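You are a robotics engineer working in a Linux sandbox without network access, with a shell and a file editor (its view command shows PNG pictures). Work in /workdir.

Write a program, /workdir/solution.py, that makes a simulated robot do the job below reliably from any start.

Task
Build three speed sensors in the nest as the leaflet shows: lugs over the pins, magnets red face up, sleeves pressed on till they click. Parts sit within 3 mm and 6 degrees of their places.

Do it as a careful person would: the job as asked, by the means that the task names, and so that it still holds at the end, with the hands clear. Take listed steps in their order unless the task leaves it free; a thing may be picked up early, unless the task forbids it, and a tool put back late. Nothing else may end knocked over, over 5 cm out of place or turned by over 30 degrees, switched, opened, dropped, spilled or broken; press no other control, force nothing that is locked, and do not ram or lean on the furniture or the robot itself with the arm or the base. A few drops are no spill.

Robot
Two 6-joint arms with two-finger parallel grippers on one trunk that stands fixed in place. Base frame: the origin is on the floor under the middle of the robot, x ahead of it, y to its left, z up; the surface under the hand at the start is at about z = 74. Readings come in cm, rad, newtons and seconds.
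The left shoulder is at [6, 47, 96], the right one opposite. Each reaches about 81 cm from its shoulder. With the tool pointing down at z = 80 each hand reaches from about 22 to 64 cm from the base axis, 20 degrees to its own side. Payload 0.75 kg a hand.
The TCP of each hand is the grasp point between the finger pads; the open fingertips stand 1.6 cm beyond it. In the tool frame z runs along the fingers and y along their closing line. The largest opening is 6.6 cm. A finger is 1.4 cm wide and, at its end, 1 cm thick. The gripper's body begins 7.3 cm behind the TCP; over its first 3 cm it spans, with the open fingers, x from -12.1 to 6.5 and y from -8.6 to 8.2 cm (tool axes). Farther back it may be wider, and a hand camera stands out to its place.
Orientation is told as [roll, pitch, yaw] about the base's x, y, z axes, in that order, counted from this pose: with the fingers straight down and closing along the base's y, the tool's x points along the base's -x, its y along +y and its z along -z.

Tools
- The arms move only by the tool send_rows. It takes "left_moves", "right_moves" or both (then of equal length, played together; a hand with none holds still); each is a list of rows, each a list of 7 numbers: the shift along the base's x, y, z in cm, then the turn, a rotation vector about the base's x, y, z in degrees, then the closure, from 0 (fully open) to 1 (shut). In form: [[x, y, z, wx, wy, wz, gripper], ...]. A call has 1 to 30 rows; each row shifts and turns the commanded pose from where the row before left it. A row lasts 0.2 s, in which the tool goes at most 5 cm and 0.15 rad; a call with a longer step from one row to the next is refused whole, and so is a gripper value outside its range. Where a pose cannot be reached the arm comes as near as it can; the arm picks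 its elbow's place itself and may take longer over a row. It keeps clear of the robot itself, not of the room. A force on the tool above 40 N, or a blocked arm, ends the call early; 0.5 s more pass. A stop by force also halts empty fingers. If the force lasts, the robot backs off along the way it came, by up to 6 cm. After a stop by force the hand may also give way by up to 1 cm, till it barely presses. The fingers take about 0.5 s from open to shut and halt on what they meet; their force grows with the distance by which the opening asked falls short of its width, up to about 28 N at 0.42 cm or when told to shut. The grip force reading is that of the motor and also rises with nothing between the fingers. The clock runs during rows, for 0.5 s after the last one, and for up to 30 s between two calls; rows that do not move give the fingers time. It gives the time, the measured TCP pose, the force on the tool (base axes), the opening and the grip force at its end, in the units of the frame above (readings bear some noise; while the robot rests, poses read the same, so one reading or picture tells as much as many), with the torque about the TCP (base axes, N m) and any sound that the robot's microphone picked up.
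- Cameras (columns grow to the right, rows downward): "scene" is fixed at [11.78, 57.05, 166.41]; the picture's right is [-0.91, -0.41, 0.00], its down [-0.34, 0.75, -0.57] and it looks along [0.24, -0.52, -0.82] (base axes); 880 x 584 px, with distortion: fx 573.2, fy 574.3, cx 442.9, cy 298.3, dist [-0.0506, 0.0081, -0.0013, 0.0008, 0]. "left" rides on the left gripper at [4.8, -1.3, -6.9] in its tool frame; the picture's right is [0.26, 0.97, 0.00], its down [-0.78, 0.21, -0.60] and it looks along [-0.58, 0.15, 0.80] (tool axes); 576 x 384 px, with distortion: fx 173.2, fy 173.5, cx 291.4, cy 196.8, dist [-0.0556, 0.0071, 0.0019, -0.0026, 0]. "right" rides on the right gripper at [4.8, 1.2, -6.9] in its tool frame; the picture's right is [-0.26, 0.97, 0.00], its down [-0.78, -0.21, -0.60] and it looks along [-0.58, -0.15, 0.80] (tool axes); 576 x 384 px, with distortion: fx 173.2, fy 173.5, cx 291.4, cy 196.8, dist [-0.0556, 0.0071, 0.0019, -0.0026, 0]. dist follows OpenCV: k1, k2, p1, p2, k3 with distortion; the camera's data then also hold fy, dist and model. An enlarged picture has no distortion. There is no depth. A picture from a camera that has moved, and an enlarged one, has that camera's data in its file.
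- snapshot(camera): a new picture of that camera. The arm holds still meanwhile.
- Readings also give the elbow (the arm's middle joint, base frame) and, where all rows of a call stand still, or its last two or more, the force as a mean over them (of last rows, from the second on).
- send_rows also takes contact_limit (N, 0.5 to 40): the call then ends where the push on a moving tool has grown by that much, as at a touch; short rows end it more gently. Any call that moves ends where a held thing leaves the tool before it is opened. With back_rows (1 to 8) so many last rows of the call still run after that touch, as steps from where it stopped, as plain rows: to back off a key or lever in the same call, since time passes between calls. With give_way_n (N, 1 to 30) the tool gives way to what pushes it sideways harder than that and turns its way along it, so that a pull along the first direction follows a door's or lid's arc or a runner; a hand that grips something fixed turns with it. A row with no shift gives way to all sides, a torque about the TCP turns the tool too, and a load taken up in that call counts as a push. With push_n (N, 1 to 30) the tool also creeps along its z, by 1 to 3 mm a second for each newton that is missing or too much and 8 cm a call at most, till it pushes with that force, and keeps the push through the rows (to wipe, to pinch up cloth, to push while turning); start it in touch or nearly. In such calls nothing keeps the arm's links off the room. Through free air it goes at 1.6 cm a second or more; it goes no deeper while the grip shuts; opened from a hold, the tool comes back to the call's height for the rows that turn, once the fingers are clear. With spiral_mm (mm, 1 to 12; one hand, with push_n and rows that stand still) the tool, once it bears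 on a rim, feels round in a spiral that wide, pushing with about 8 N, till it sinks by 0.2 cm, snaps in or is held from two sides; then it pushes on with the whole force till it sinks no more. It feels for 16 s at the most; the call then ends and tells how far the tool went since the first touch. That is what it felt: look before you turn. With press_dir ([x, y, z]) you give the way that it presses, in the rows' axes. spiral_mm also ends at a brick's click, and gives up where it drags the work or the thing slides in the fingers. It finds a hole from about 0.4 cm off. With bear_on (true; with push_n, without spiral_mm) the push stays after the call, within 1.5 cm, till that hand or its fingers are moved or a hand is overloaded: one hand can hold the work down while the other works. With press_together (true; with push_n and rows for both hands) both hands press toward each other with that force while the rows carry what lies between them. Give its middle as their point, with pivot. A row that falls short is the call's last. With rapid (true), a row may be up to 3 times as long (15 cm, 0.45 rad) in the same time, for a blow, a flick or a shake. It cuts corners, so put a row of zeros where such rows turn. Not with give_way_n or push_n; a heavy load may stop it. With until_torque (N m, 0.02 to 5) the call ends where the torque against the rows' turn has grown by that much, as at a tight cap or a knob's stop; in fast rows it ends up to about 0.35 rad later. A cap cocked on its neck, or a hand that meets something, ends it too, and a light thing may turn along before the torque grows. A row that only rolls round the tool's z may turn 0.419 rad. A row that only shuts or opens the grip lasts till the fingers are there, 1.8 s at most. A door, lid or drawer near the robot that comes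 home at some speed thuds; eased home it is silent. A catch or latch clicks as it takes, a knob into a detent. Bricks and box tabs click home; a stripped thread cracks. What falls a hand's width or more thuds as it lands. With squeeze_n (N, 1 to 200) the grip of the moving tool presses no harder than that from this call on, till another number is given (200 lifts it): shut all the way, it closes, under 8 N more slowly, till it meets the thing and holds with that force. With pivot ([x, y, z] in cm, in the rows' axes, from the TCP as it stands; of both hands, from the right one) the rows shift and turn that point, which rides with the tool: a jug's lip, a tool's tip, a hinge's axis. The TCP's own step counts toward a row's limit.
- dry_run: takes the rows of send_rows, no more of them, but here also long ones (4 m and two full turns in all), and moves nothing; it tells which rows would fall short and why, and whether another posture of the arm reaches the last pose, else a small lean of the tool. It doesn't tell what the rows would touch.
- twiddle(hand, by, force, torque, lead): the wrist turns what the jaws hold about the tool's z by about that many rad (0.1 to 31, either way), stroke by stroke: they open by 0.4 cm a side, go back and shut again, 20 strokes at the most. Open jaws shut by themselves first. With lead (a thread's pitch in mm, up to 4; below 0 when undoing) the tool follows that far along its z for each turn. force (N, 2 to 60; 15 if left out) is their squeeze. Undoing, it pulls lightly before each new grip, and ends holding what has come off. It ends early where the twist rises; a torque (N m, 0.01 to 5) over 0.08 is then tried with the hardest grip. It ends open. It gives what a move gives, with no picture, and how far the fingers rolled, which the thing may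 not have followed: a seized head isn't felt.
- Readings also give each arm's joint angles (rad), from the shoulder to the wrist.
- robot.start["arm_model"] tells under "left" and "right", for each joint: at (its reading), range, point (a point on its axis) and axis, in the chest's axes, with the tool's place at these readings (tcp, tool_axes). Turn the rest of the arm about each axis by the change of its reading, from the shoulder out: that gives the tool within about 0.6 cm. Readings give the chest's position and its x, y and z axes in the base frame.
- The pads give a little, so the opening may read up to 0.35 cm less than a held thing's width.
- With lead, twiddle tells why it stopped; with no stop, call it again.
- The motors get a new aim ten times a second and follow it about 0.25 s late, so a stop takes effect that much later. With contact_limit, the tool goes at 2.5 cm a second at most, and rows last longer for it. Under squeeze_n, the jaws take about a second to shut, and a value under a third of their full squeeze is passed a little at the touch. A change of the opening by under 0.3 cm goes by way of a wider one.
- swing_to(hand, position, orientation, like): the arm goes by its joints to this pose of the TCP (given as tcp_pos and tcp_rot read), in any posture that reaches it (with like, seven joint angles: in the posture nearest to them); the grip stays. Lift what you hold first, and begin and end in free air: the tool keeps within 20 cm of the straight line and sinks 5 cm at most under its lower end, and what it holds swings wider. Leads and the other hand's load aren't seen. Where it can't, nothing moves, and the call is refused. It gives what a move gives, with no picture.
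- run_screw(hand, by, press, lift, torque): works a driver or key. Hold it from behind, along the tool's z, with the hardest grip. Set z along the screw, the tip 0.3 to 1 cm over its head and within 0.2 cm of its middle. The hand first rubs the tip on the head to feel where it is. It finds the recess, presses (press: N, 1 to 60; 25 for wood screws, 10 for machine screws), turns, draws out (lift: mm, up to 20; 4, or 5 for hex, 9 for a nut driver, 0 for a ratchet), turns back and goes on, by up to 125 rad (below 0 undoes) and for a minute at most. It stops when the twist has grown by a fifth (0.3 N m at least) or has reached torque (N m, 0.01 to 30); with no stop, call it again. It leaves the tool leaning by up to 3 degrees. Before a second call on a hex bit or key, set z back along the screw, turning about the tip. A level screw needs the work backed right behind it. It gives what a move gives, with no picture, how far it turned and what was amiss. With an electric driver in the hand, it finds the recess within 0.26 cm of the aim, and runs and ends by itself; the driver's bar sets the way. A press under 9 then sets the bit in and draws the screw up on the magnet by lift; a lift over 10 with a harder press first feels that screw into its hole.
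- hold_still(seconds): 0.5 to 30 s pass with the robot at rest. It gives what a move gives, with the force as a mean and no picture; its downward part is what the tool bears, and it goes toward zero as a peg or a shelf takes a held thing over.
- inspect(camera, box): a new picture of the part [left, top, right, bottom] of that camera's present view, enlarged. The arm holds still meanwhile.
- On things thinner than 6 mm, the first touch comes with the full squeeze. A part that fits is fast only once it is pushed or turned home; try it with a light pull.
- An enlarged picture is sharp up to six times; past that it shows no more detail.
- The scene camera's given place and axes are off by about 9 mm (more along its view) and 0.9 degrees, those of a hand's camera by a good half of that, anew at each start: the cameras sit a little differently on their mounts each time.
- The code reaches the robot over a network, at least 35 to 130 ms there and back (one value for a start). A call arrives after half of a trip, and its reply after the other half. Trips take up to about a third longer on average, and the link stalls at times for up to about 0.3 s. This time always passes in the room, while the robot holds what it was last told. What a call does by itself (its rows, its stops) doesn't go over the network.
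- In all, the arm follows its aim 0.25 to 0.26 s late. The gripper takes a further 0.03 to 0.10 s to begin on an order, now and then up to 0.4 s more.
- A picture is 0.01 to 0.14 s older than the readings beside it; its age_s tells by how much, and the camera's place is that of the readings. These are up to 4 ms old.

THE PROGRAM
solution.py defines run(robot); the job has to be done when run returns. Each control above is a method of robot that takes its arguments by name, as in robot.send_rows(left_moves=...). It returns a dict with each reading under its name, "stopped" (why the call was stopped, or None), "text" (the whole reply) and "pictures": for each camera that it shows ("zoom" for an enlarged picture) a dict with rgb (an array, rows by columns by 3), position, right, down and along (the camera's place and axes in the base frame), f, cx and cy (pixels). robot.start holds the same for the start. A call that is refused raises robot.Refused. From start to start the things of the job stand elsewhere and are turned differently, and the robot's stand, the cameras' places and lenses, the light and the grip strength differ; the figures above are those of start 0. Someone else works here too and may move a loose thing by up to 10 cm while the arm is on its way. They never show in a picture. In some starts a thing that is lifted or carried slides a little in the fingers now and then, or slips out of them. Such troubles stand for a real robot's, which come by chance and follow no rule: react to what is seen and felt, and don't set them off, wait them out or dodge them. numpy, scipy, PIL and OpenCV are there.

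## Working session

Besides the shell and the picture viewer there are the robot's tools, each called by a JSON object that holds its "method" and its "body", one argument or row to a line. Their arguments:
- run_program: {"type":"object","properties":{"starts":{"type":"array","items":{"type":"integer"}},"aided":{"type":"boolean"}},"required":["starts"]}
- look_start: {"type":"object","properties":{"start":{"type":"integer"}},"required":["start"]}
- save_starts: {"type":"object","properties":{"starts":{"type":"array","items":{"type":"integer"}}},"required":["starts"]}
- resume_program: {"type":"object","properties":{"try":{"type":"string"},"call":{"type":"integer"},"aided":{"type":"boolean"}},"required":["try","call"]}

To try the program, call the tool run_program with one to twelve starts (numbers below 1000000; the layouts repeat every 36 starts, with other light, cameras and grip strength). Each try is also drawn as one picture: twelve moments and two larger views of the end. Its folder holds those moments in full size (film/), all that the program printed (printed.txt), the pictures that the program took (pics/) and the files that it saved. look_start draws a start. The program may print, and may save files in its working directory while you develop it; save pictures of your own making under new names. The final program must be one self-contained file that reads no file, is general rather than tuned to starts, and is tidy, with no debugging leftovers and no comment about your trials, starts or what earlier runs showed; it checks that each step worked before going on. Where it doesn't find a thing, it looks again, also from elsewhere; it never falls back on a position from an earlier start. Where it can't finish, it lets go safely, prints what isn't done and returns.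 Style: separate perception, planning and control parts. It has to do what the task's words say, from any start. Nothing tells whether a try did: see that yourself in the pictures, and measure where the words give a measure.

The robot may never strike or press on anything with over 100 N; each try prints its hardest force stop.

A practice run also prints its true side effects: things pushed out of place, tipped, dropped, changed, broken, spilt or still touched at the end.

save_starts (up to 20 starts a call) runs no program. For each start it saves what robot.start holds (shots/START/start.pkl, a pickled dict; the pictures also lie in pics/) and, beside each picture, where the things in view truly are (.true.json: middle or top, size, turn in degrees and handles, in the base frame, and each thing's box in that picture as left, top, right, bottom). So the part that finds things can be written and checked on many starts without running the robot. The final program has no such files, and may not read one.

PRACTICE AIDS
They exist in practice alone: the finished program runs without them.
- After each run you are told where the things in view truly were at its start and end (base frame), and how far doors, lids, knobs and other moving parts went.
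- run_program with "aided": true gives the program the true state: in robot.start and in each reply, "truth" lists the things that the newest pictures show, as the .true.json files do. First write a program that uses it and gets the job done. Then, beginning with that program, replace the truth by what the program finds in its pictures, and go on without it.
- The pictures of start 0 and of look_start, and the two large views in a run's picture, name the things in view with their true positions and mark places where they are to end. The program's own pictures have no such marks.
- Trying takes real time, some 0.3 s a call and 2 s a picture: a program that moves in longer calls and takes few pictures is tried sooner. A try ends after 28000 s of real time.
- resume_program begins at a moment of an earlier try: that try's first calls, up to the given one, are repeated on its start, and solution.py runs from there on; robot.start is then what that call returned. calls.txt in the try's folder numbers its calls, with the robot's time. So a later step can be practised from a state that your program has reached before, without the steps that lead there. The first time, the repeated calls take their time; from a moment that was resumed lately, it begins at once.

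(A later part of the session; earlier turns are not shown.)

View /workdir/runs/002_start0/pics/001_zoom.png

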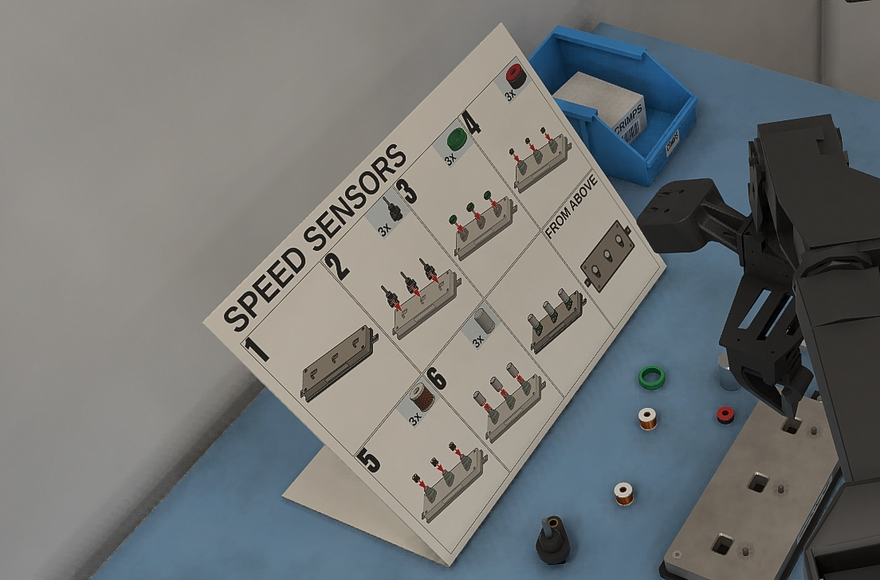

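View /workdir/runs/002_start0/pics/007_zoom.png

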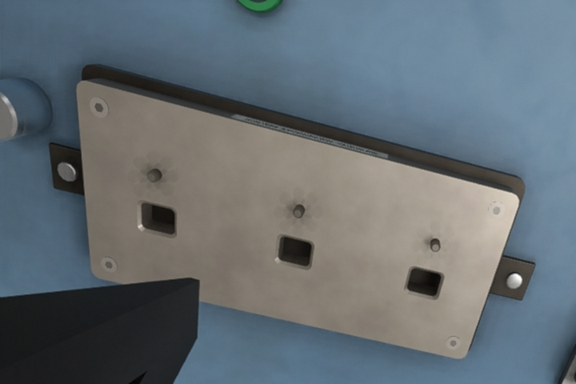

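View /workdir/runs/002_start0/pics/009_zoom.png

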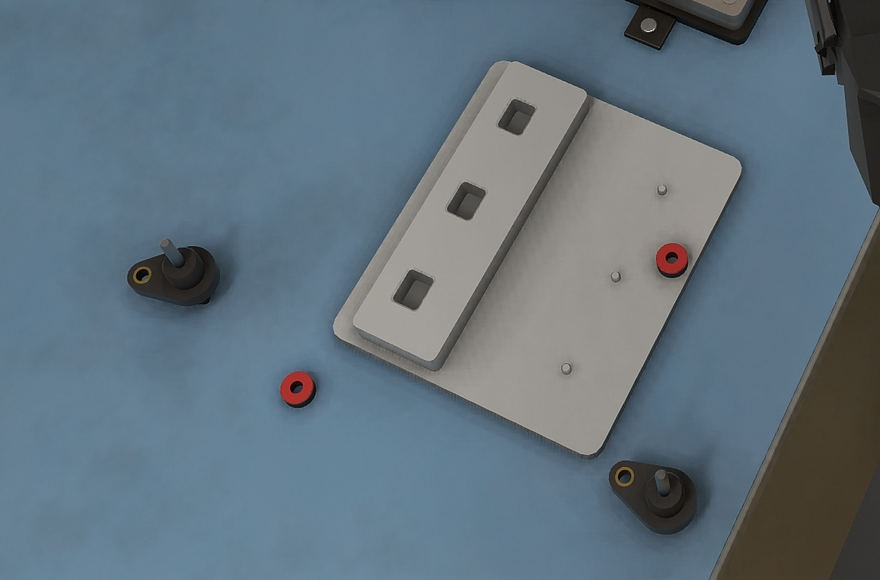

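View /workdir/runs/002_start0/film.png

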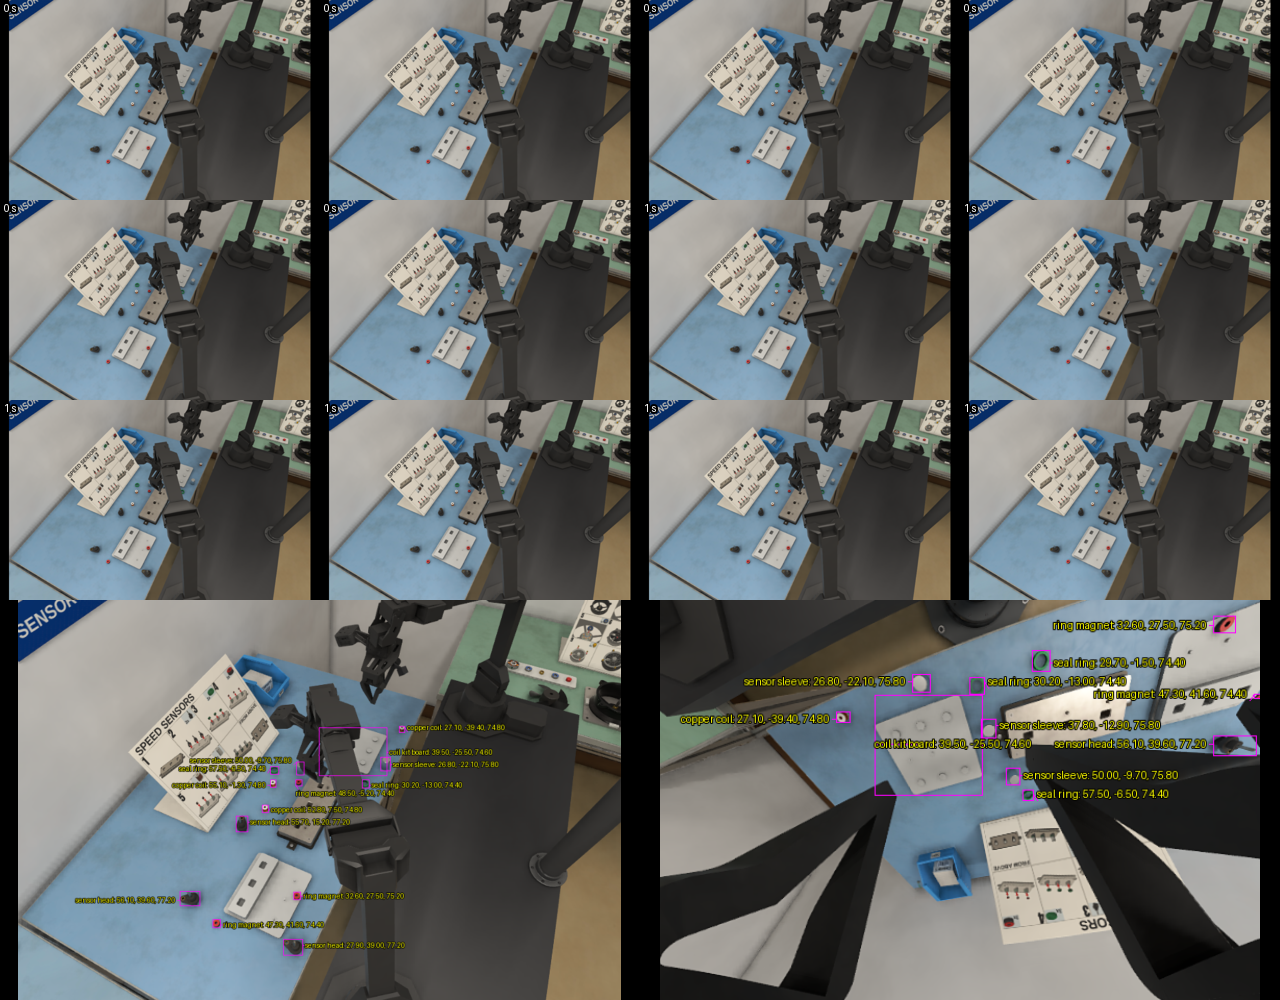

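```bash
cd /workdir; cat > solution.py <<'E'
import numpy as np
from PIL import Image
def run(robot):
    for b in ([570,20,690,130],[630,60,750,170],[680,100,800,210],[520,100,640,210],[570,140,690,240],[610,180,730,280],[330,100,440,230],[360,180,400,240],[400,190,560,320],[430,290,530,360],[530,250,630,310],[570,420,630,470],[370,250,410,290]):
        r=robot.inspect(camera="scene", box=b)
    print(r["text"])
E
cat > /workdir/mont.py <<'E'
import sys
from PIL import Image, ImageDraw
def mont(files,out='/tmp/m.png',cols=2,scale=1.0):
    ims=[Image.open(f).convert('RGB') for f in files]
    ims=[i.resize((int(i.width*scale),int(i.height*scale)),Image.LANCZOS) for i in ims]
    w=max(i.width for i in ims);h=max(i.height for i in ims)
    W=Image.new('RGB',(w*cols,h*((len(ims)+cols-1)//cols)))
    for k,i in enumerate(ims):
        ImageDraw.Draw(i).text((3,3),'/'.join(files[k].split('/')[-3:]),fill=(255,255,0))
        W.paste(i,((k%cols)*w,(k//cols)*h))
    W.save(out)
if __name__=='__main__':
    mont(sys.argv[4:],sys.argv[1],int(sys.argv[2]),float(sys.argv[3]))
E
```

```text
(no output)
```

{"method": "run_program", "body": {
  "starts": [4],
  "aided": true
}}

```text
start 4: the program ran to its end; ended at 2 s after 13 calls; force stops 0; side effects: none; picture: runs/003_start4/film.png
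truly, at the start (base frame, cm): sensor head middle [48.5, 34.0, 77.2], turned 166.0 degrees; seal ring middle [36.1, -27.7, 75.2], turned 50.0 degrees; ring magnet middle [40.4, 6.7, 74.4], turned -53.0 degrees; copper coil middle [54.2, -18.8, 74.8], turned 103.0 degrees; sensor head middle [34.8, 2.7, 74.9], turned -164.0 degrees; seal ring middle [45.1, -27.1, 75.2], turned -16.0 degrees; ring magnet middle [32.1, -10.0, 74.4], turned -11.0 degrees; copper coil middle [59.1, -22.6, 74.8], turned -79.0 degrees; sensor head middle [30.8, 12.0, 77.2], turned 177.0 degrees; seal ring middle [57.2, -35.8, 74.4], turned -66.0 degrees; ring magnet middle [33.8, 28.8, 74.4], turned 153.0 degrees; copper coil middle [40.3, -51.6, 74.8], turned 98.0 degrees; sensor sleeve middle [34.1, -20.3, 75.8], turned 106.0 degrees; sensor sleeve middle [61.2, -41.8, 75.8], turned -25.0 degrees; sensor sleeve middle [47.4, -48.7, 75.8], turned -31.0 degrees; coil kit board middle [44.5, -35.5, 74.6], turned -90.0 degrees
truly, at the end (base frame, cm): sensor head middle [48.5, 34.0, 77.2], turned 166.0 degrees; seal ring middle [36.1, -27.7, 75.2], turned 50.0 degrees; ring magnet middle [40.4, 6.7, 74.4], turned -53.0 degrees; copper coil middle [54.2, -18.8, 74.8], turned 103.0 degrees; sensor head middle [34.8, 2.7, 74.9], turned -164.0 degrees; seal ring middle [45.1, -27.1, 75.2], turned -16.0 degrees; ring magnet middle [32.1, -10.0, 74.4], turned -11.0 degrees; copper coil middle [59.1, -22.6, 74.8], turned -79.0 degrees; sensor head middle [30.8, 12.0, 77.2], turned 177.0 degrees; seal ring middle [57.2, -35.8, 74.4], turned -66.0 degrees; ring magnet middle [33.8, 28.8, 74.4], turned 153.0 degrees; copper coil middle [40.3, -51.6, 74.8], turned 98.0 degrees; sensor sleeve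 middle [34.1, -20.3, 75.8], turned 106.0 degrees; sensor sleeve middle [61.2, -41.8, 75.8], turned -25.0 degrees; sensor sleeve middle [47.4, -48.7, 75.8], turned -31.0 degrees; coil kit board middle [44.5, -35.5, 74.6], turned -90.0 degrees
14.53 times; it has an f, cx and cy of its own
```

```bash
cd /workdir; P=runs/003_start4/pics; python3 mont.py /tmp/m.png 2 1 $P/00[1-6]_zoom.png; python3 mont.py /tmp/m2.png 3 0.7 $P/00[7-9]_zoom.png $P/01[0-3]_zoom.png
```

```text
(no output)
```

View /tmp/m.png

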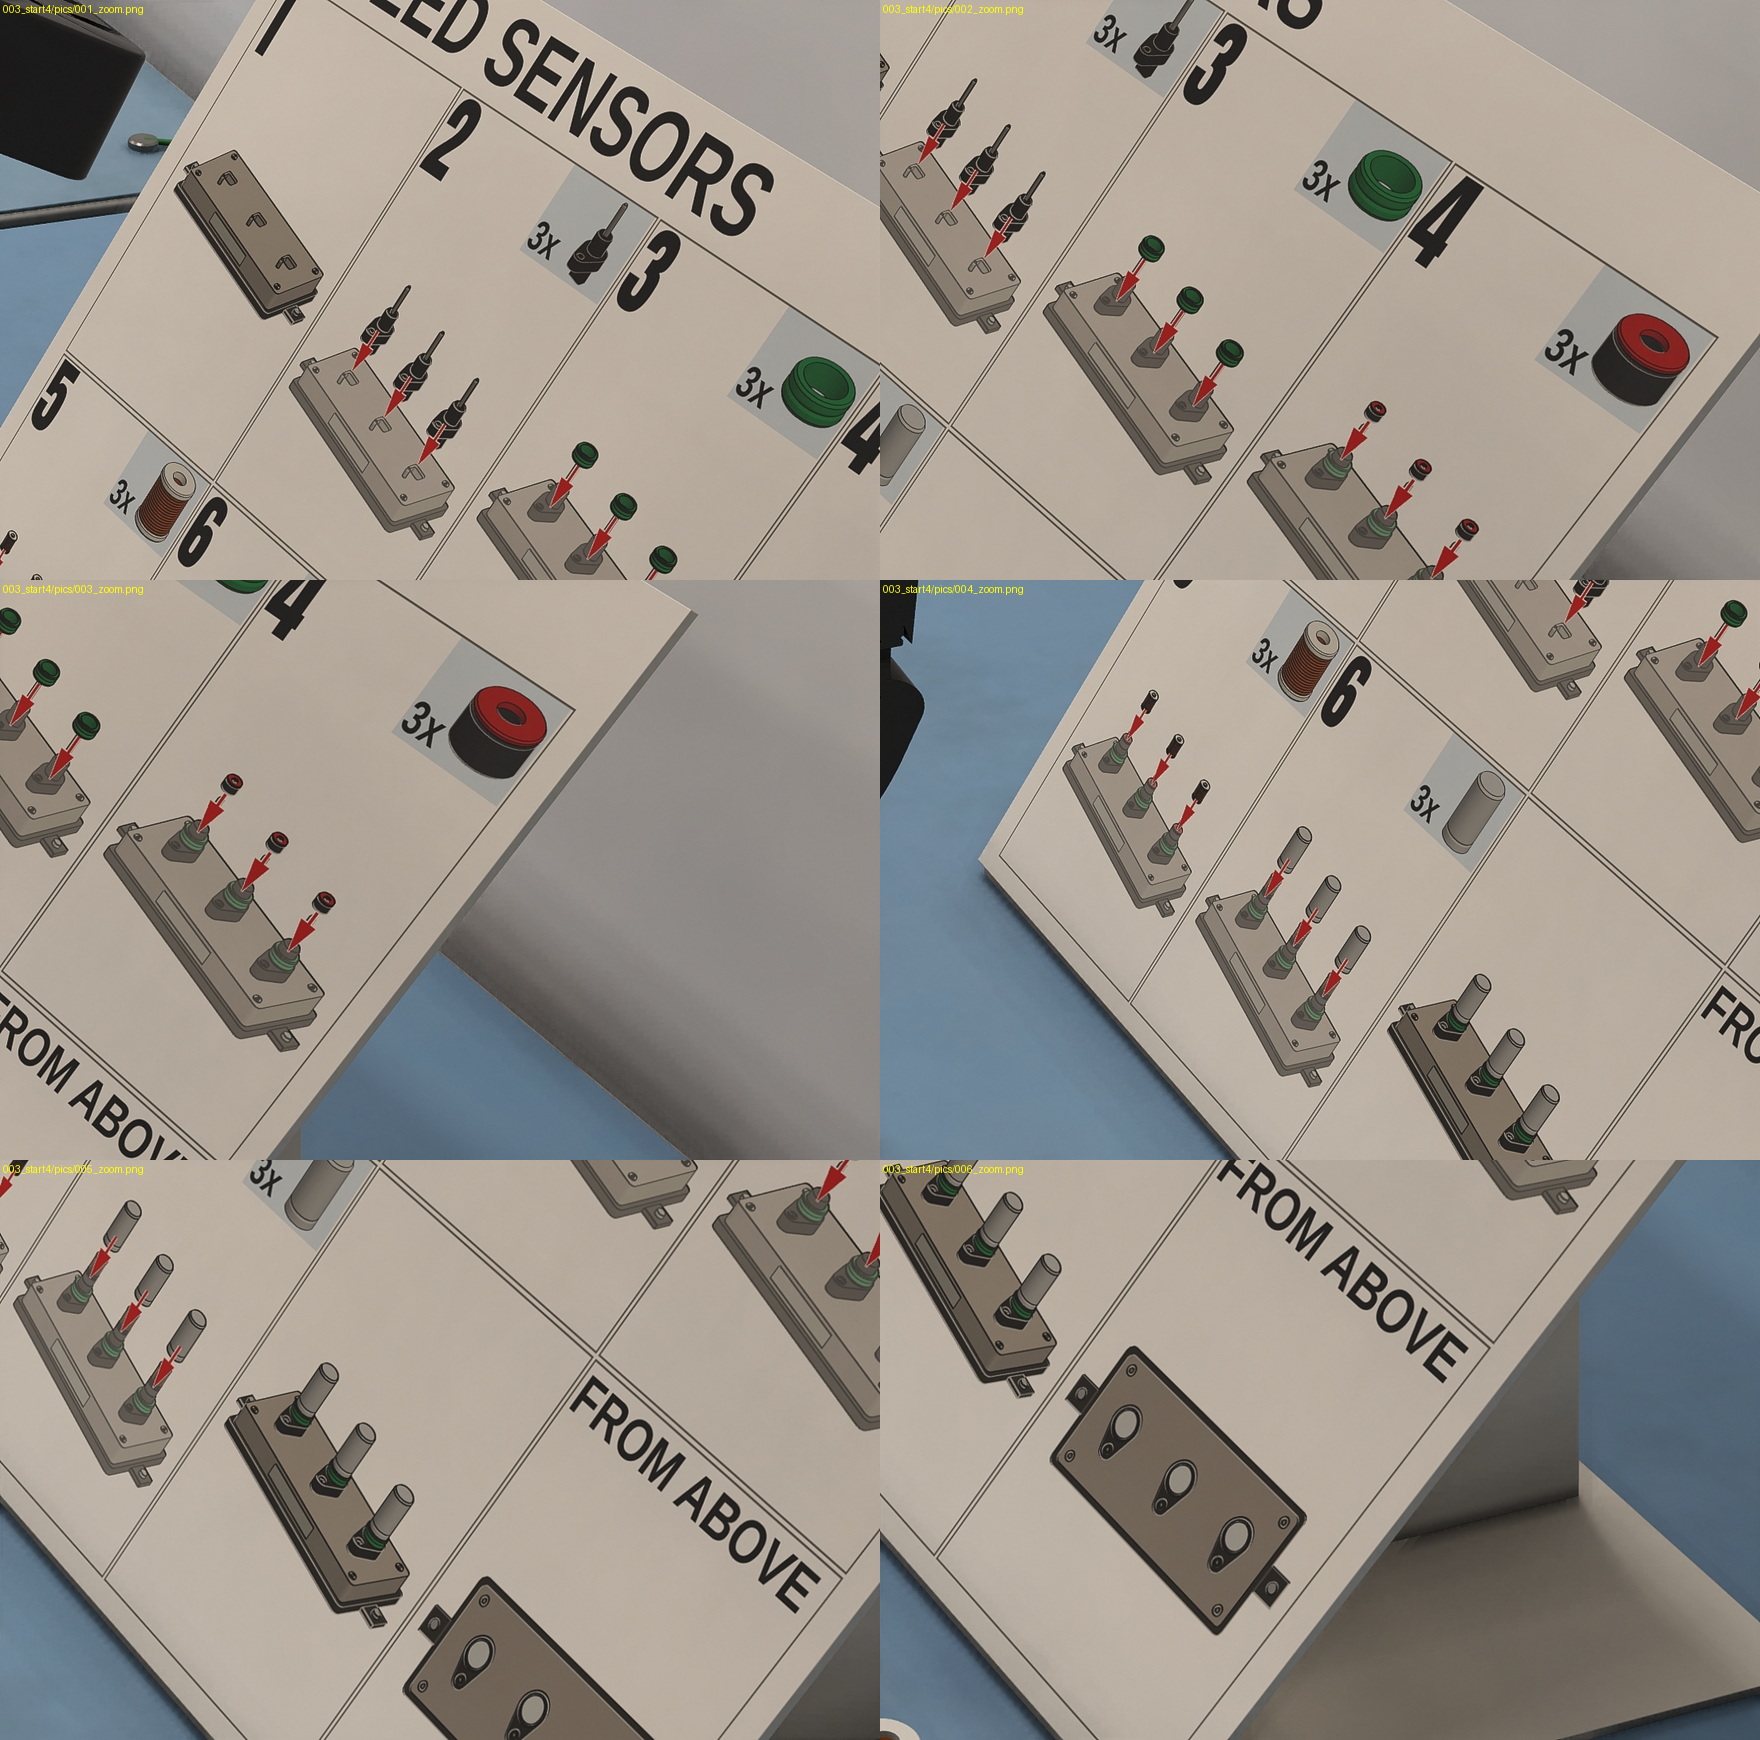

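View /tmp/m2.png

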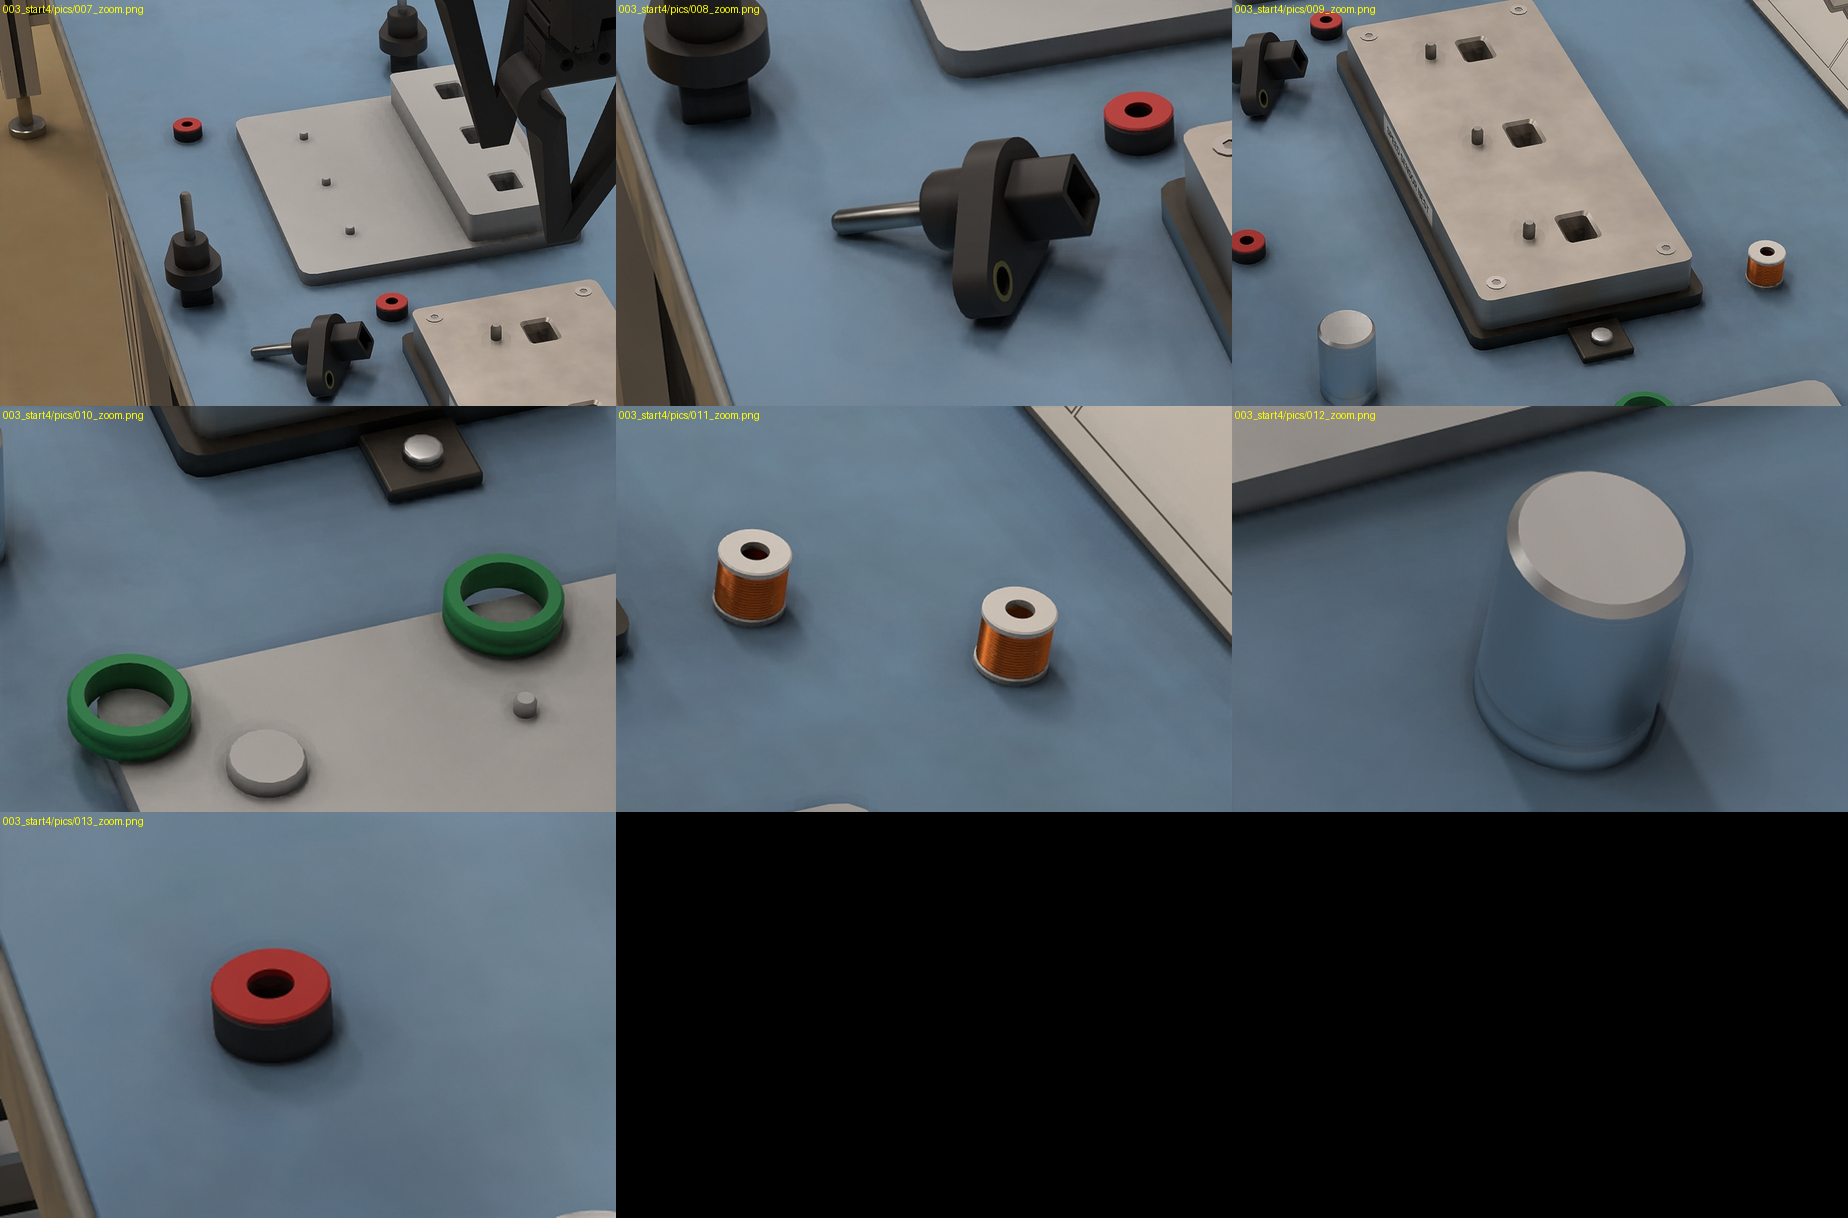

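```bash
cd /workdir; python3 - <<'E'
import json,glob,pickle
import numpy as np
allp={}
for s in range(20):
    T={}
    for c in ['scene','left','right']:
        d=json.load(open(f'shots/{s}/pics/000_{c}.true.json'))
        for t in d['things']:
            T[(t['name'],tuple(t['centre']))]=t
    st=pickle.load(open(f'shots/{s}/start.pkl','rb'))
    print(s,len(T),'cam',st['pictures']['scene']['position'],st['pictures']['scene']['f'],st['pictures']['left']['f'],st['pictures']['left']['rgb'].shape,'sh',st['arm_model']['left']['point'][1],st['chest position'],st['left_tcp_pos'],st['right_tcp_pos'])
    for k,t in sorted(T.items()):
        allp.setdefault(t['name'],[]).append(t['centre'])
        if t['tilt']>0 or t['foot_top_z'][0]>74.05 or 'board' in t['name']:
            print('     ',t['name'],t['centre'],t['yaw'],t['tilt'],t['foot_top_z'])
for k,v in allp.items():
    v=np.array(v);print(k,len(v),v.min(0),v.max(0))
E
```

```text
0 16 cam [ 11.78  57.05 166.41] 573.2 173.2 (384, 576, 3) sh [6.0, 47.0, 0.0] [0.0, 0.02, 95.99] [34.72, 7.12, 101.19] [31.12, -16.97, 106.71]
      coil kit board [39.5, -25.5, 74.6] -90.0 0 [74.0, 75.2]
      ring magnet [32.6, 27.5, 75.2] 139.0 0 [74.8, 75.6]
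1 16 cam [  2.91 -90.99 127.69] 643.2 173.2 (384, 576, 3) sh [6.0, 47.0, 0.0] [0.01, 0.01, 96.0] [31.46, 16.31, 107.49] [31.72, -15.81, 108.04]
      head kit board [39.5, 19.5, 75.2] -90.0 0 [74.0, 76.5]
      sensor sleeve [44.2, -21.5, 75.2] -105.0 90 [73.7, 76.7]
2 16 cam [ 15.78 -83.74 139.89] 600.6 173.2 (384, 576, 3) sh [6.0, 47.0, 0.0] [0.01, 0.0, 96.0] [27.68, 8.76, 108.52] [31.11, -16.92, 105.69]
      coil kit board [44.5, -30.5, 74.6] -90.0 0 [74.0, 75.2]
      copper coil [45.7, -15.4, 75.5] 30.0 0 [74.7, 76.3]
      ring magnet [44.6, 23.1, 75.2] -46.0 0 [74.8, 75.6]
      sensor sleeve [44.5, -33.2, 76.6] 148.0 0 [74.8, 78.3]
3 16 cam [  -6.84 -103.23  219.55] 749.2 173.2 (384, 576, 3) sh [6.0, 47.0, 0.0] [-0.0, 0.01, 96.0] [34.96, 23.01, 106.0] [27.92, -7.82, 106.98]
      head kit board [44.5, 24.5, 75.2] -90.0 0 [74.0, 76.5]
      seal ring [43.8, -15.7, 75.0] -39.0 15 [74.2, 75.8]
      sensor sleeve [30.0, -23.0, 75.2] -87.0 90 [73.7, 76.7]
4 16 cam [ 17.75 -85.38 137.74] 702.6 173.2 (384, 576, 3) sh [6.0, 47.0, 0.0] [0.01, -0.01, 96.01] [34.64, 7.54, 101.84] [37.99, -25.13, 101.1]
      coil kit board [44.5, -35.5, 74.6] -90.0 0 [74.0, 75.2]
      seal ring [36.1, -27.7, 75.2] 50.0 0 [74.8, 75.6]
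      seal ring [45.1, -27.1, 75.2] -16.0 0 [74.8, 75.6]
      sensor head [34.8, 2.7, 74.9] -164.0 107 [71.9, 77.9]
5 16 cam [ 12.57 -14.47 178.73] 689.7 173.2 (384, 576, 3) sh [6.0, 47.0, 0.0] [0.0, -0.01, 95.99] [34.15, 9.44, 99.32] [32.36, -14.43, 100.54]
      coil kit board [39.5, -25.5, 74.6] -90.0 0 [74.0, 75.2]
      ring magnet [37.6, 20.2, 75.2] 96.0 0 [74.8, 75.6]
6 16 cam [ 18.2   12.81 181.91] 702.6 173.2 (384, 576, 3) sh [6.0, 47.0, 0.0] [-0.01, 0.01, 96.02] [32.29, 14.61, 103.28] [33.85, -10.29, 99.69]
      coil kit board [44.5, -25.5, 74.6] -90.0 0 [74.0, 75.2]
      sensor head [49.0, 34.8, 78.0] -112.0 0 [74.8, 81.3]
7 16 cam [ 42.37  74.9  141.88] 699.3 173.2 (384, 576, 3) sh [6.0, 47.0, 0.0] [0.01, 0.01, 96.01] [33.99, 9.88, 103.04] [31.93, -15.38, 102.88]
      head kit board [44.5, 24.5, 75.2] -90.0 0 [74.0, 76.5]
      seal ring [35.3, -30.7, 75.1] 145.0 36 [73.7, 76.5]
      sensor head [42.8, 26.3, 78.0] 60.0 0 [74.8, 81.3]
8 16 cam [ 1.0000e-02 -9.7430e+01  1.0717e+02] 749.2 173.2 (384, 576, 3) sh [6.0, 47.0, 0.0] [0.0, 0.0, 95.99] [35.37, 1.43, 99.82] [42.92, -32.82, 104.42]
      head kit board [44.5, 14.5, 75.2] -90.0 0 [74.0, 76.5]
      ring magnet [43.1, 21.2, 75.2] -110.0 0 [74.8, 75.6]
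      sensor head [34.8, -2.5, 76.2] 88.0 90 [73.4, 78.9]
9 16 cam [ 13.84 -73.45 150.46] 696.6 173.2 (384, 576, 3) sh [6.0, 47.0, 0.0] [-0.03, -0.01, 96.01] [33.38, 11.87, 103.87] [31.25, -16.71, 108.24]
      copper coil [36.7, -31.4, 75.6] -177.0 0 [74.8, 76.4]
      head kit board [51.9, 26.2, 75.2] -91.0 0 [74.0, 76.5]
      ring magnet [50.7, 20.5, 75.2] 45.0 0 [74.8, 75.6]
      sensor head [46.1, 14.5, 74.9] -119.0 107 [71.9, 77.9]
10 16 cam [  5.09 -91.32 110.65] 726.6 173.2 (384, 576, 3) sh [6.0, 47.0, 0.0] [0.0, 0.0, 96.0] [34.85, 6.28, 98.2] [35.87, -21.4, 100.99]
      head kit board [40.4, 11.9, 75.2] -103.0 0 [74.0, 76.5]
      ring magnet [34.3, 22.5, 74.8] -22.0 44 [73.8, 75.9]
      seal ring [33.9, -15.7, 74.8] -131.0 17 [73.8, 75.7]
      sensor sleeve [40.1, -40.2, 76.6] 68.0 0 [74.8, 78.3]
11 16 cam [ 17.16  76.96 142.43] 694.4 173.2 (384, 576, 3) sh [6.0, 47.0, 0.0] [-0.02, -0.0, 95.99] [26.27, 12.39, 108.76] [31.58, -16.08, 106.18]
      coil kit board [39.3, -27.4, 74.6] -89.0 0 [74.0, 75.2]
      copper coil [35.9, -23.4, 75.6] -16.0 0 [74.8, 76.4]
      ring magnet [45.5, 41.1, 75.2] -115.0 0 [74.8, 75.6]
      sensor head [29.4, -9.7, 74.9] -137.0 107 [71.9, 77.9]
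      sensor head [38.5, 39.9, 78.0] 1.0 0 [74.8, 81.3]
      sensor head [51.0, 6.1, 75.2] 46.0 90 [73.1, 77.4]
      sensor sleeve [26.8, -22.2, 75.2] -87.0 90 [73.4, 76.9]
12 16 cam [  14.14 -102.15  169.89] 749.2 173.2 (384, 576, 3) sh [6.0, 47.0, 0.0] [-0.01, 0.0, 96.01] [34.58, 7.48, 98.7] [34.51, -23.62, 107.06]
      copper coil [46.7, -36.7, 75.6] 119.0 0 [74.8, 76.4]
      head kit board [44.5, 24.5, 75.2] -90.0 0 [74.0, 76.5]
13 16 cam [  9.87  71.   140.5 ] 697.6 173.2 (384, 576, 3) sh [6.0, 47.0, 0.0] [0.02, -0.02, 96.01] [32.52, 14.0, 105.61] [39.17, -14.51, 96.05]
      coil kit board [52.7, -29.3, 74.6] -93.0 0 [74.0, 75.2]
      copper coil [44.7, -35.0, 75.6] 81.0 0 [74.8, 76.4]
      seal ring [61.0, -34.6, 75.2] 106.0 0 [74.8, 75.6]
      sensor head [38.2, 10.6, 75.2] -28.0 90 [73.1, 77.4]
      sensor sleeve [49.0, -32.3, 76.6] 99.0 0 [74.8, 78.3]
      sensor sleeve [49.3, -20.2, 76.6] 105.0 0 [74.8, 78.4]
14 16 cam [ 37.92  51.76 158.35] 531.1 173.2 (384, 576, 3) sh [6.0, 47.0, 0.0] [0.01, 0.01, 95.99] [28.4, 5.9, 108.91] [41.77, -28.93, 99.3]
      coil kit board [44.9, -39.3, 74.6] -91.0 0 [74.0, 75.2]
      sensor head [41.3, 5.3, 75.4] 176.0 83 [72.9, 77.9]
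      sensor sleeve [39.4, -27.5, 75.2] 179.0 90 [73.7, 76.7]
15 16 cam [ 19.03 -89.41 124.89] 749.2 173.2 (384, 576, 3) sh [6.0, 47.0, 0.0] [-0.01, 0.01, 96.01] [35.01, 5.51, 101.57] [36.88, -33.4, 102.99]
      coil kit board [49.5, -35.5, 74.6] -90.0 0 [74.0, 75.2]
      seal ring [53.2, -31.5, 75.2] 143.0 0 [74.8, 75.6]
      sensor sleeve [57.9, -41.6, 76.6] 162.0 0 [74.8, 78.3]
16 16 cam [ 19.59  61.78 142.57] 735.3 173.2 (384, 576, 3) sh [6.0, 47.0, 0.0] [-0.01, -0.01, 96.0] [27.51, 9.19, 106.14] [40.84, -30.93, 104.77]
      coil kit board [44.5, -35.5, 74.6] -90.0 0 [74.0, 75.2]
17 16 cam [ 18.37  80.64 134.97] 644.3 173.2 (384, 576, 3) sh [6.0, 47.0, 0.0] [-0.0, -0.01, 96.02] [41.37, 26.14, 99.37] [39.09, -14.87, 96.08]
      coil kit board [46.3, -20.4, 74.6] -88.0 0 [74.0, 75.2]
      seal ring [50.2, -16.4, 75.2] 59.0 0 [74.8, 75.6]
      sensor sleeve [43.7, -26.4, 76.6] -162.0 0 [74.8, 78.3]
18 16 cam [ 40.05  79.67 116.36] 728.9 173.2 (384, 576, 3) sh [6.0, 47.0, 0.0] [0.01, -0.01, 96.01] [32.66, 13.77, 101.15] [26.39, -12.04, 106.84]
      head kit board [43.0, 24.0, 75.2] -95.0 0 [74.0, 76.5]
      ring magnet [42.0, 26.1, 75.2] 1.0 0 [74.8, 75.6]
      seal ring [35.6, -30.4, 75.2] 95.0 0 [74.8, 75.6]
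      sensor head [48.3, 12.7, 76.9] 4.0 59 [73.2, 80.6]
19 16 cam [ 28.47  59.64 146.65] 596.2 173.2 (384, 576, 3) sh [6.0, 47.0, 0.0] [-0.0, -0.02, 96.0] [28.73, 4.34, 104.31] [39.29, -27.78, 101.36]
      coil kit board [39.8, -35.1, 74.6] -93.0 0 [74.0, 75.2]
      ring magnet [36.9, 4.4, 74.8] -20.0 34 [73.8, 75.7]
      sensor head [36.6, 19.5, 78.0] -131.0 0 [74.8, 81.3]
      sensor sleeve [27.3, -33.2, 75.2] 89.0 90 [73.7, 76.7]
      sensor sleeve [35.3, -22.2, 75.2] -1.0 90 [73.4, 76.9]
coil kit board 12 [ 39.3 -39.3  74.6] [ 52.7 -20.4  74.6]
copper coil 60 [ 26.6 -52.3  74.8] [65.9  8.2 75.6]
ring magnet 60 [ 27.2 -10.   74.4] [66.  46.9 75.2]
seal ring 60 [ 26.1 -54.   74.4] [70.7  3.1 75.2]
sensor head 60 [ 27.  -15.6  74.9] [63.6 42.9 78. ]
sensor sleeve 60 [ 26.8 -53.   75.2] [68.   2.8 76.6]
head kit board 8 [39.5 11.9 75.2] [51.9 26.2 75.2]
```

```bash
cd /workdir; cat > solution.py <<'E'
import numpy as np, time, os, pickle
def run(robot):
    print(os.getcwd(), os.listdir('.'), os.cpu_count())
    log=[]
    cmd=np.zeros(6)
    def mv(d,n=1,g=0,show=True,**k):
        nonlocal cmd
        t=time.time()
        d=np.array(list(d)+[0]*(6-len(d)),float)
        r=robot.send_rows(left_moves=[list(d/n)+[g]]*n,**k)
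        cmd=cmd+d
        log.append((cmd.copy(),{a:b for a,b in r.items() if a!='pictures'}))
        if show: print(np.round(cmd,2).tolist(),r['clock'],r['left_tcp_pos'],r['left_tcp_rot'],r['left_joint angles'],r['left_wrist_force'],r['stopped'],list(r['pictures']),round(time.time()-t,2))
        return r
    r=mv([0,0,0]);print(r['text']);print(r.keys())
    mv([0,0,0]);mv([0,0,0])
    mv([5,-5,-12],6)
    mv([0,0,0]);mv([0,0,0],5)
    for ax in range(3):
        for s,n in ((1,8),(-1,12)):
            for i in range(n):
                d=np.zeros(3);d[ax]=0.15*s
                mv(d)
        d=np.zeros(3);d[ax]=0.6
        mv(d)
    t=time.time();r=robot.snapshot(camera='left');print(r['text'],time.time()-t)
    t=time.time();r=robot.inspect(camera='left',box=[200,100,400,234]);print(r['text'],time.time()-t)
    r=robot.dry_run(left_moves=[[30,-30,-10,0,0,0,0]]);print(r)
    pickle.dump(log,open('log.pkl','wb'))
E
```

```text
(no output)
```

{"method": "run_program", "body": {
  "starts": [0]
}}

```text
start 0: the program ran to its end; ended at 59 s after 72 calls; force stops 0; side effects: none; picture: runs/004_start0/film.png
truly, at the start (base frame, cm): sensor head middle [56.1, 39.6, 77.2], turned 117.0 degrees; seal ring middle [57.5, -6.5, 74.4], turned -167.0 degrees; ring magnet middle [47.3, 41.6, 74.4], turned -155.0 degrees; copper coil middle [27.1, -39.4, 74.8], turned 85.0 degrees; sensor head middle [55.7, 15.2, 77.2], turned 30.0 degrees; seal ring middle [30.2, -13.0, 74.4], turned -173.0 degrees; ring magnet middle [48.5, -5.2, 74.4], turned 179.0 degrees; copper coil middle [52.8, 7.5, 74.8], turned -8.0 degrees; sensor head middle [27.9, 39.0, 77.2], turned 88.0 degrees; seal ring middle [29.7, -1.5, 74.4], turned 157.0 degrees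; ring magnet middle [32.6, 27.5, 75.2], turned 139.0 degrees; copper coil middle [55.1, -1.3, 74.8], turned -89.0 degrees; sensor sleeve middle [26.8, -22.1, 75.8], turned 98.0 degrees; sensor sleeve middle [37.8, -12.9, 75.8], turned -88.0 degrees; sensor sleeve middle [50.0, -9.7, 75.8], turned -36.0 degrees; coil kit board middle [39.5, -25.5, 74.6], turned -90.0 degrees
truly, at the end (base frame, cm): sensor head middle [56.1, 39.6, 77.2], turned 117.0 degrees; seal ring middle [57.5, -6.5, 74.4], turned -167.0 degrees; ring magnet middle [47.3, 41.6, 74.4], turned -155.0 degrees; copper coil middle [27.1, -39.4, 74.8], turned 85.0 degrees; sensor head middle [55.7, 15.2, 77.2], turned 30.0 degrees; seal ring middle [30.2, -13.0, 74.4], turned -173.0 degrees; ring magnet middle [48.5, -5.2, 74.4], turned 179.0 degrees; copper coil middle [52.8, 7.5, 74.8], turned -8.0 degrees; sensor head middle [27.9, 39.0, 77.2], turned 88.0 degrees; seal ring middle [29.7, -1.5, 74.4], turned 157.0 degrees; ring magnet middle [32.6, 27.5, 75.2], turned 139.0 degrees; copper coil middle [55.1, -1.3, 74.8], turned -89.0 degrees; sensor sleeve middle [26.8, -22.1, 75.8], turned 98.0 degrees; sensor sleeve middle [37.8, -12.9, 75.8], turned -88.0 degrees; sensor sleeve middle [50.0, -9.7, 75.8], turned -36.0 degrees; head kit board middle [39.5, 29.5, 75.2], turned -90.0 degrees
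 0.6
[5.0, -5.0, -10.95, 0.0, 0.0, 0.0] 49.0 [39.39, 2.36, 89.1] [0.025, 0.021, 0.0] [0.929, 0.848, 0.0, 0.799, 0.002, 1.527, 0.925] [0.9, -2.9, -3.0] None [] 0.51
[5.0, -5.0, -11.1, 0.0, 0.0, 0.0] 49.8 [39.39, 2.36, 89.11] [0.025, 0.021, 0.0] [0.929, 0.848, 0.0, 0.799, 0.002, 1.527, 0.925] [7.3, -9.0, 0.3] None [] 0.67
[5.0, -5.0, -11.25, 0.0, 0.0, 0.0] 50.6 [39.43, 2.33, 89.12] [0.023, 0.019, 0.0] [0.927, 0.848, 0.0, 0.799, 0.002, 1.524, 0.925] [9.6, -12.3, 0.9] None [] 1.4
[5.0, -5.0, -11.4, 0.0, 0.0, 0.0] 51.4 [39.41, 2.37, 88.85] [0.021, 0.02, 0.0] [0.927, 0.848, 0.0, 0.808, 0.002, 1.513, 0.925] [11.5, -15.5, 1.9] None [] 0.65
[5.0, -5.0, -11.55, 0.0, 0.0, 0.0] 52.2 [39.42, 2.37, 88.85] [0.021, 0.017, 0.0] [0.927, 0.848, 0.0, 0.808, 0.002, 1.513, 0.925] [5.1, -7.5, 0.9] None [] 0.53
[5.0, -5.0, -11.7, 0.0, 0.0, 0.0] 53.0 [39.47, 2.31, 88.86] [0.017, 0.016, 0.0] [0.927, 0.848, 0.0, 0.81, 0.002, 1.508, 0.925] [8.6, -11.6, 2.8] None [] 0.6
[5.0, -5.0, -11.85, 0.0, 0.0, 0.0] 53.8 [39.45, 2.31, 88.71] [0.017, 0.016, 0.0] [0.927, 0.846, 0.0, 0.813, 0.002, 1.504, 0.925] [10.4, -13.1, 3.1] None [] 0.69
[5.0, -5.0, -12.0, 0.0, 0.0, 0.0] 54.6 [39.48, 2.32, 88.61] [0.017, 0.016, 0.0] [0.927, 0.846, 0.0, 0.819, 0.002, 1.499, 0.925] [10.0, -13.3, 3.1] None [] 0.54
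[5.0, -5.0, -12.15, 0.0, 0.0, 0.0] 55.5 [39.46, 2.34, 88.47] [0.017, 0.016, 0.0] [0.927, 0.846, 0.0, 0.824, 0.002, 1.494, 0.925] [9.9, -13.3, 2.9] None [] 0.55
[5.0, -5.0, -12.3, 0.0, 0.0, 0.0] 56.3 [39.46, 2.34, 88.37] [0.017, 0.014, 0.0] [0.927, 0.846, 0.0, 0.827, 0.002, 1.491, 0.925] [10.0, -13.3, 2.4] None [] 1.45
[5.0, -5.0, -12.45, 0.0, 0.0, 0.0] 57.1 [39.46, 2.34, 88.2] [0.015, 0.014, 0.0] [0.927, 0.846, 0.0, 0.834, 0.002, 1.484, 0.925] [9.0, -13.2, 2.5] None [] 0.76
[5.0, -5.0, -12.6, 0.0, 0.0, 0.0] 57.9 [39.49, 2.33, 88.15] [0.014, 0.014, 0.0] [0.927, 0.846, 0.0, 0.836, 0.002, 1.48, 0.925] [9.0, -11.0, 3.4] None [] 0.7
[5.0, -5.0, -12.0, 0.0, 0.0, 0.0] 58.7 [39.41, 2.45, 88.19] [0.021, 0.017, 0.0] [0.927, 0.846, 0.0, 0.834, 0.002, 1.489, 0.925] [-7.5, 9.0, -3.4] None [] 0.45
taken 1.0326862335205078
2.75 times; it has an f, cx and cy of its own 0.7516763210296631
{'stopped': None, 'text': 'left hand would fall short: row 1 (row 1: the arm is stretched; short by 40.2 cm and 0.0 rad; no clear posture reaches the last pose from here)', 'left hand would fall short': 'row 1 (row 1: the arm is stretched; short by 40.2 cm and 0.0 rad; no clear posture reaches the last pose from here)', 'pictures': {}}
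```

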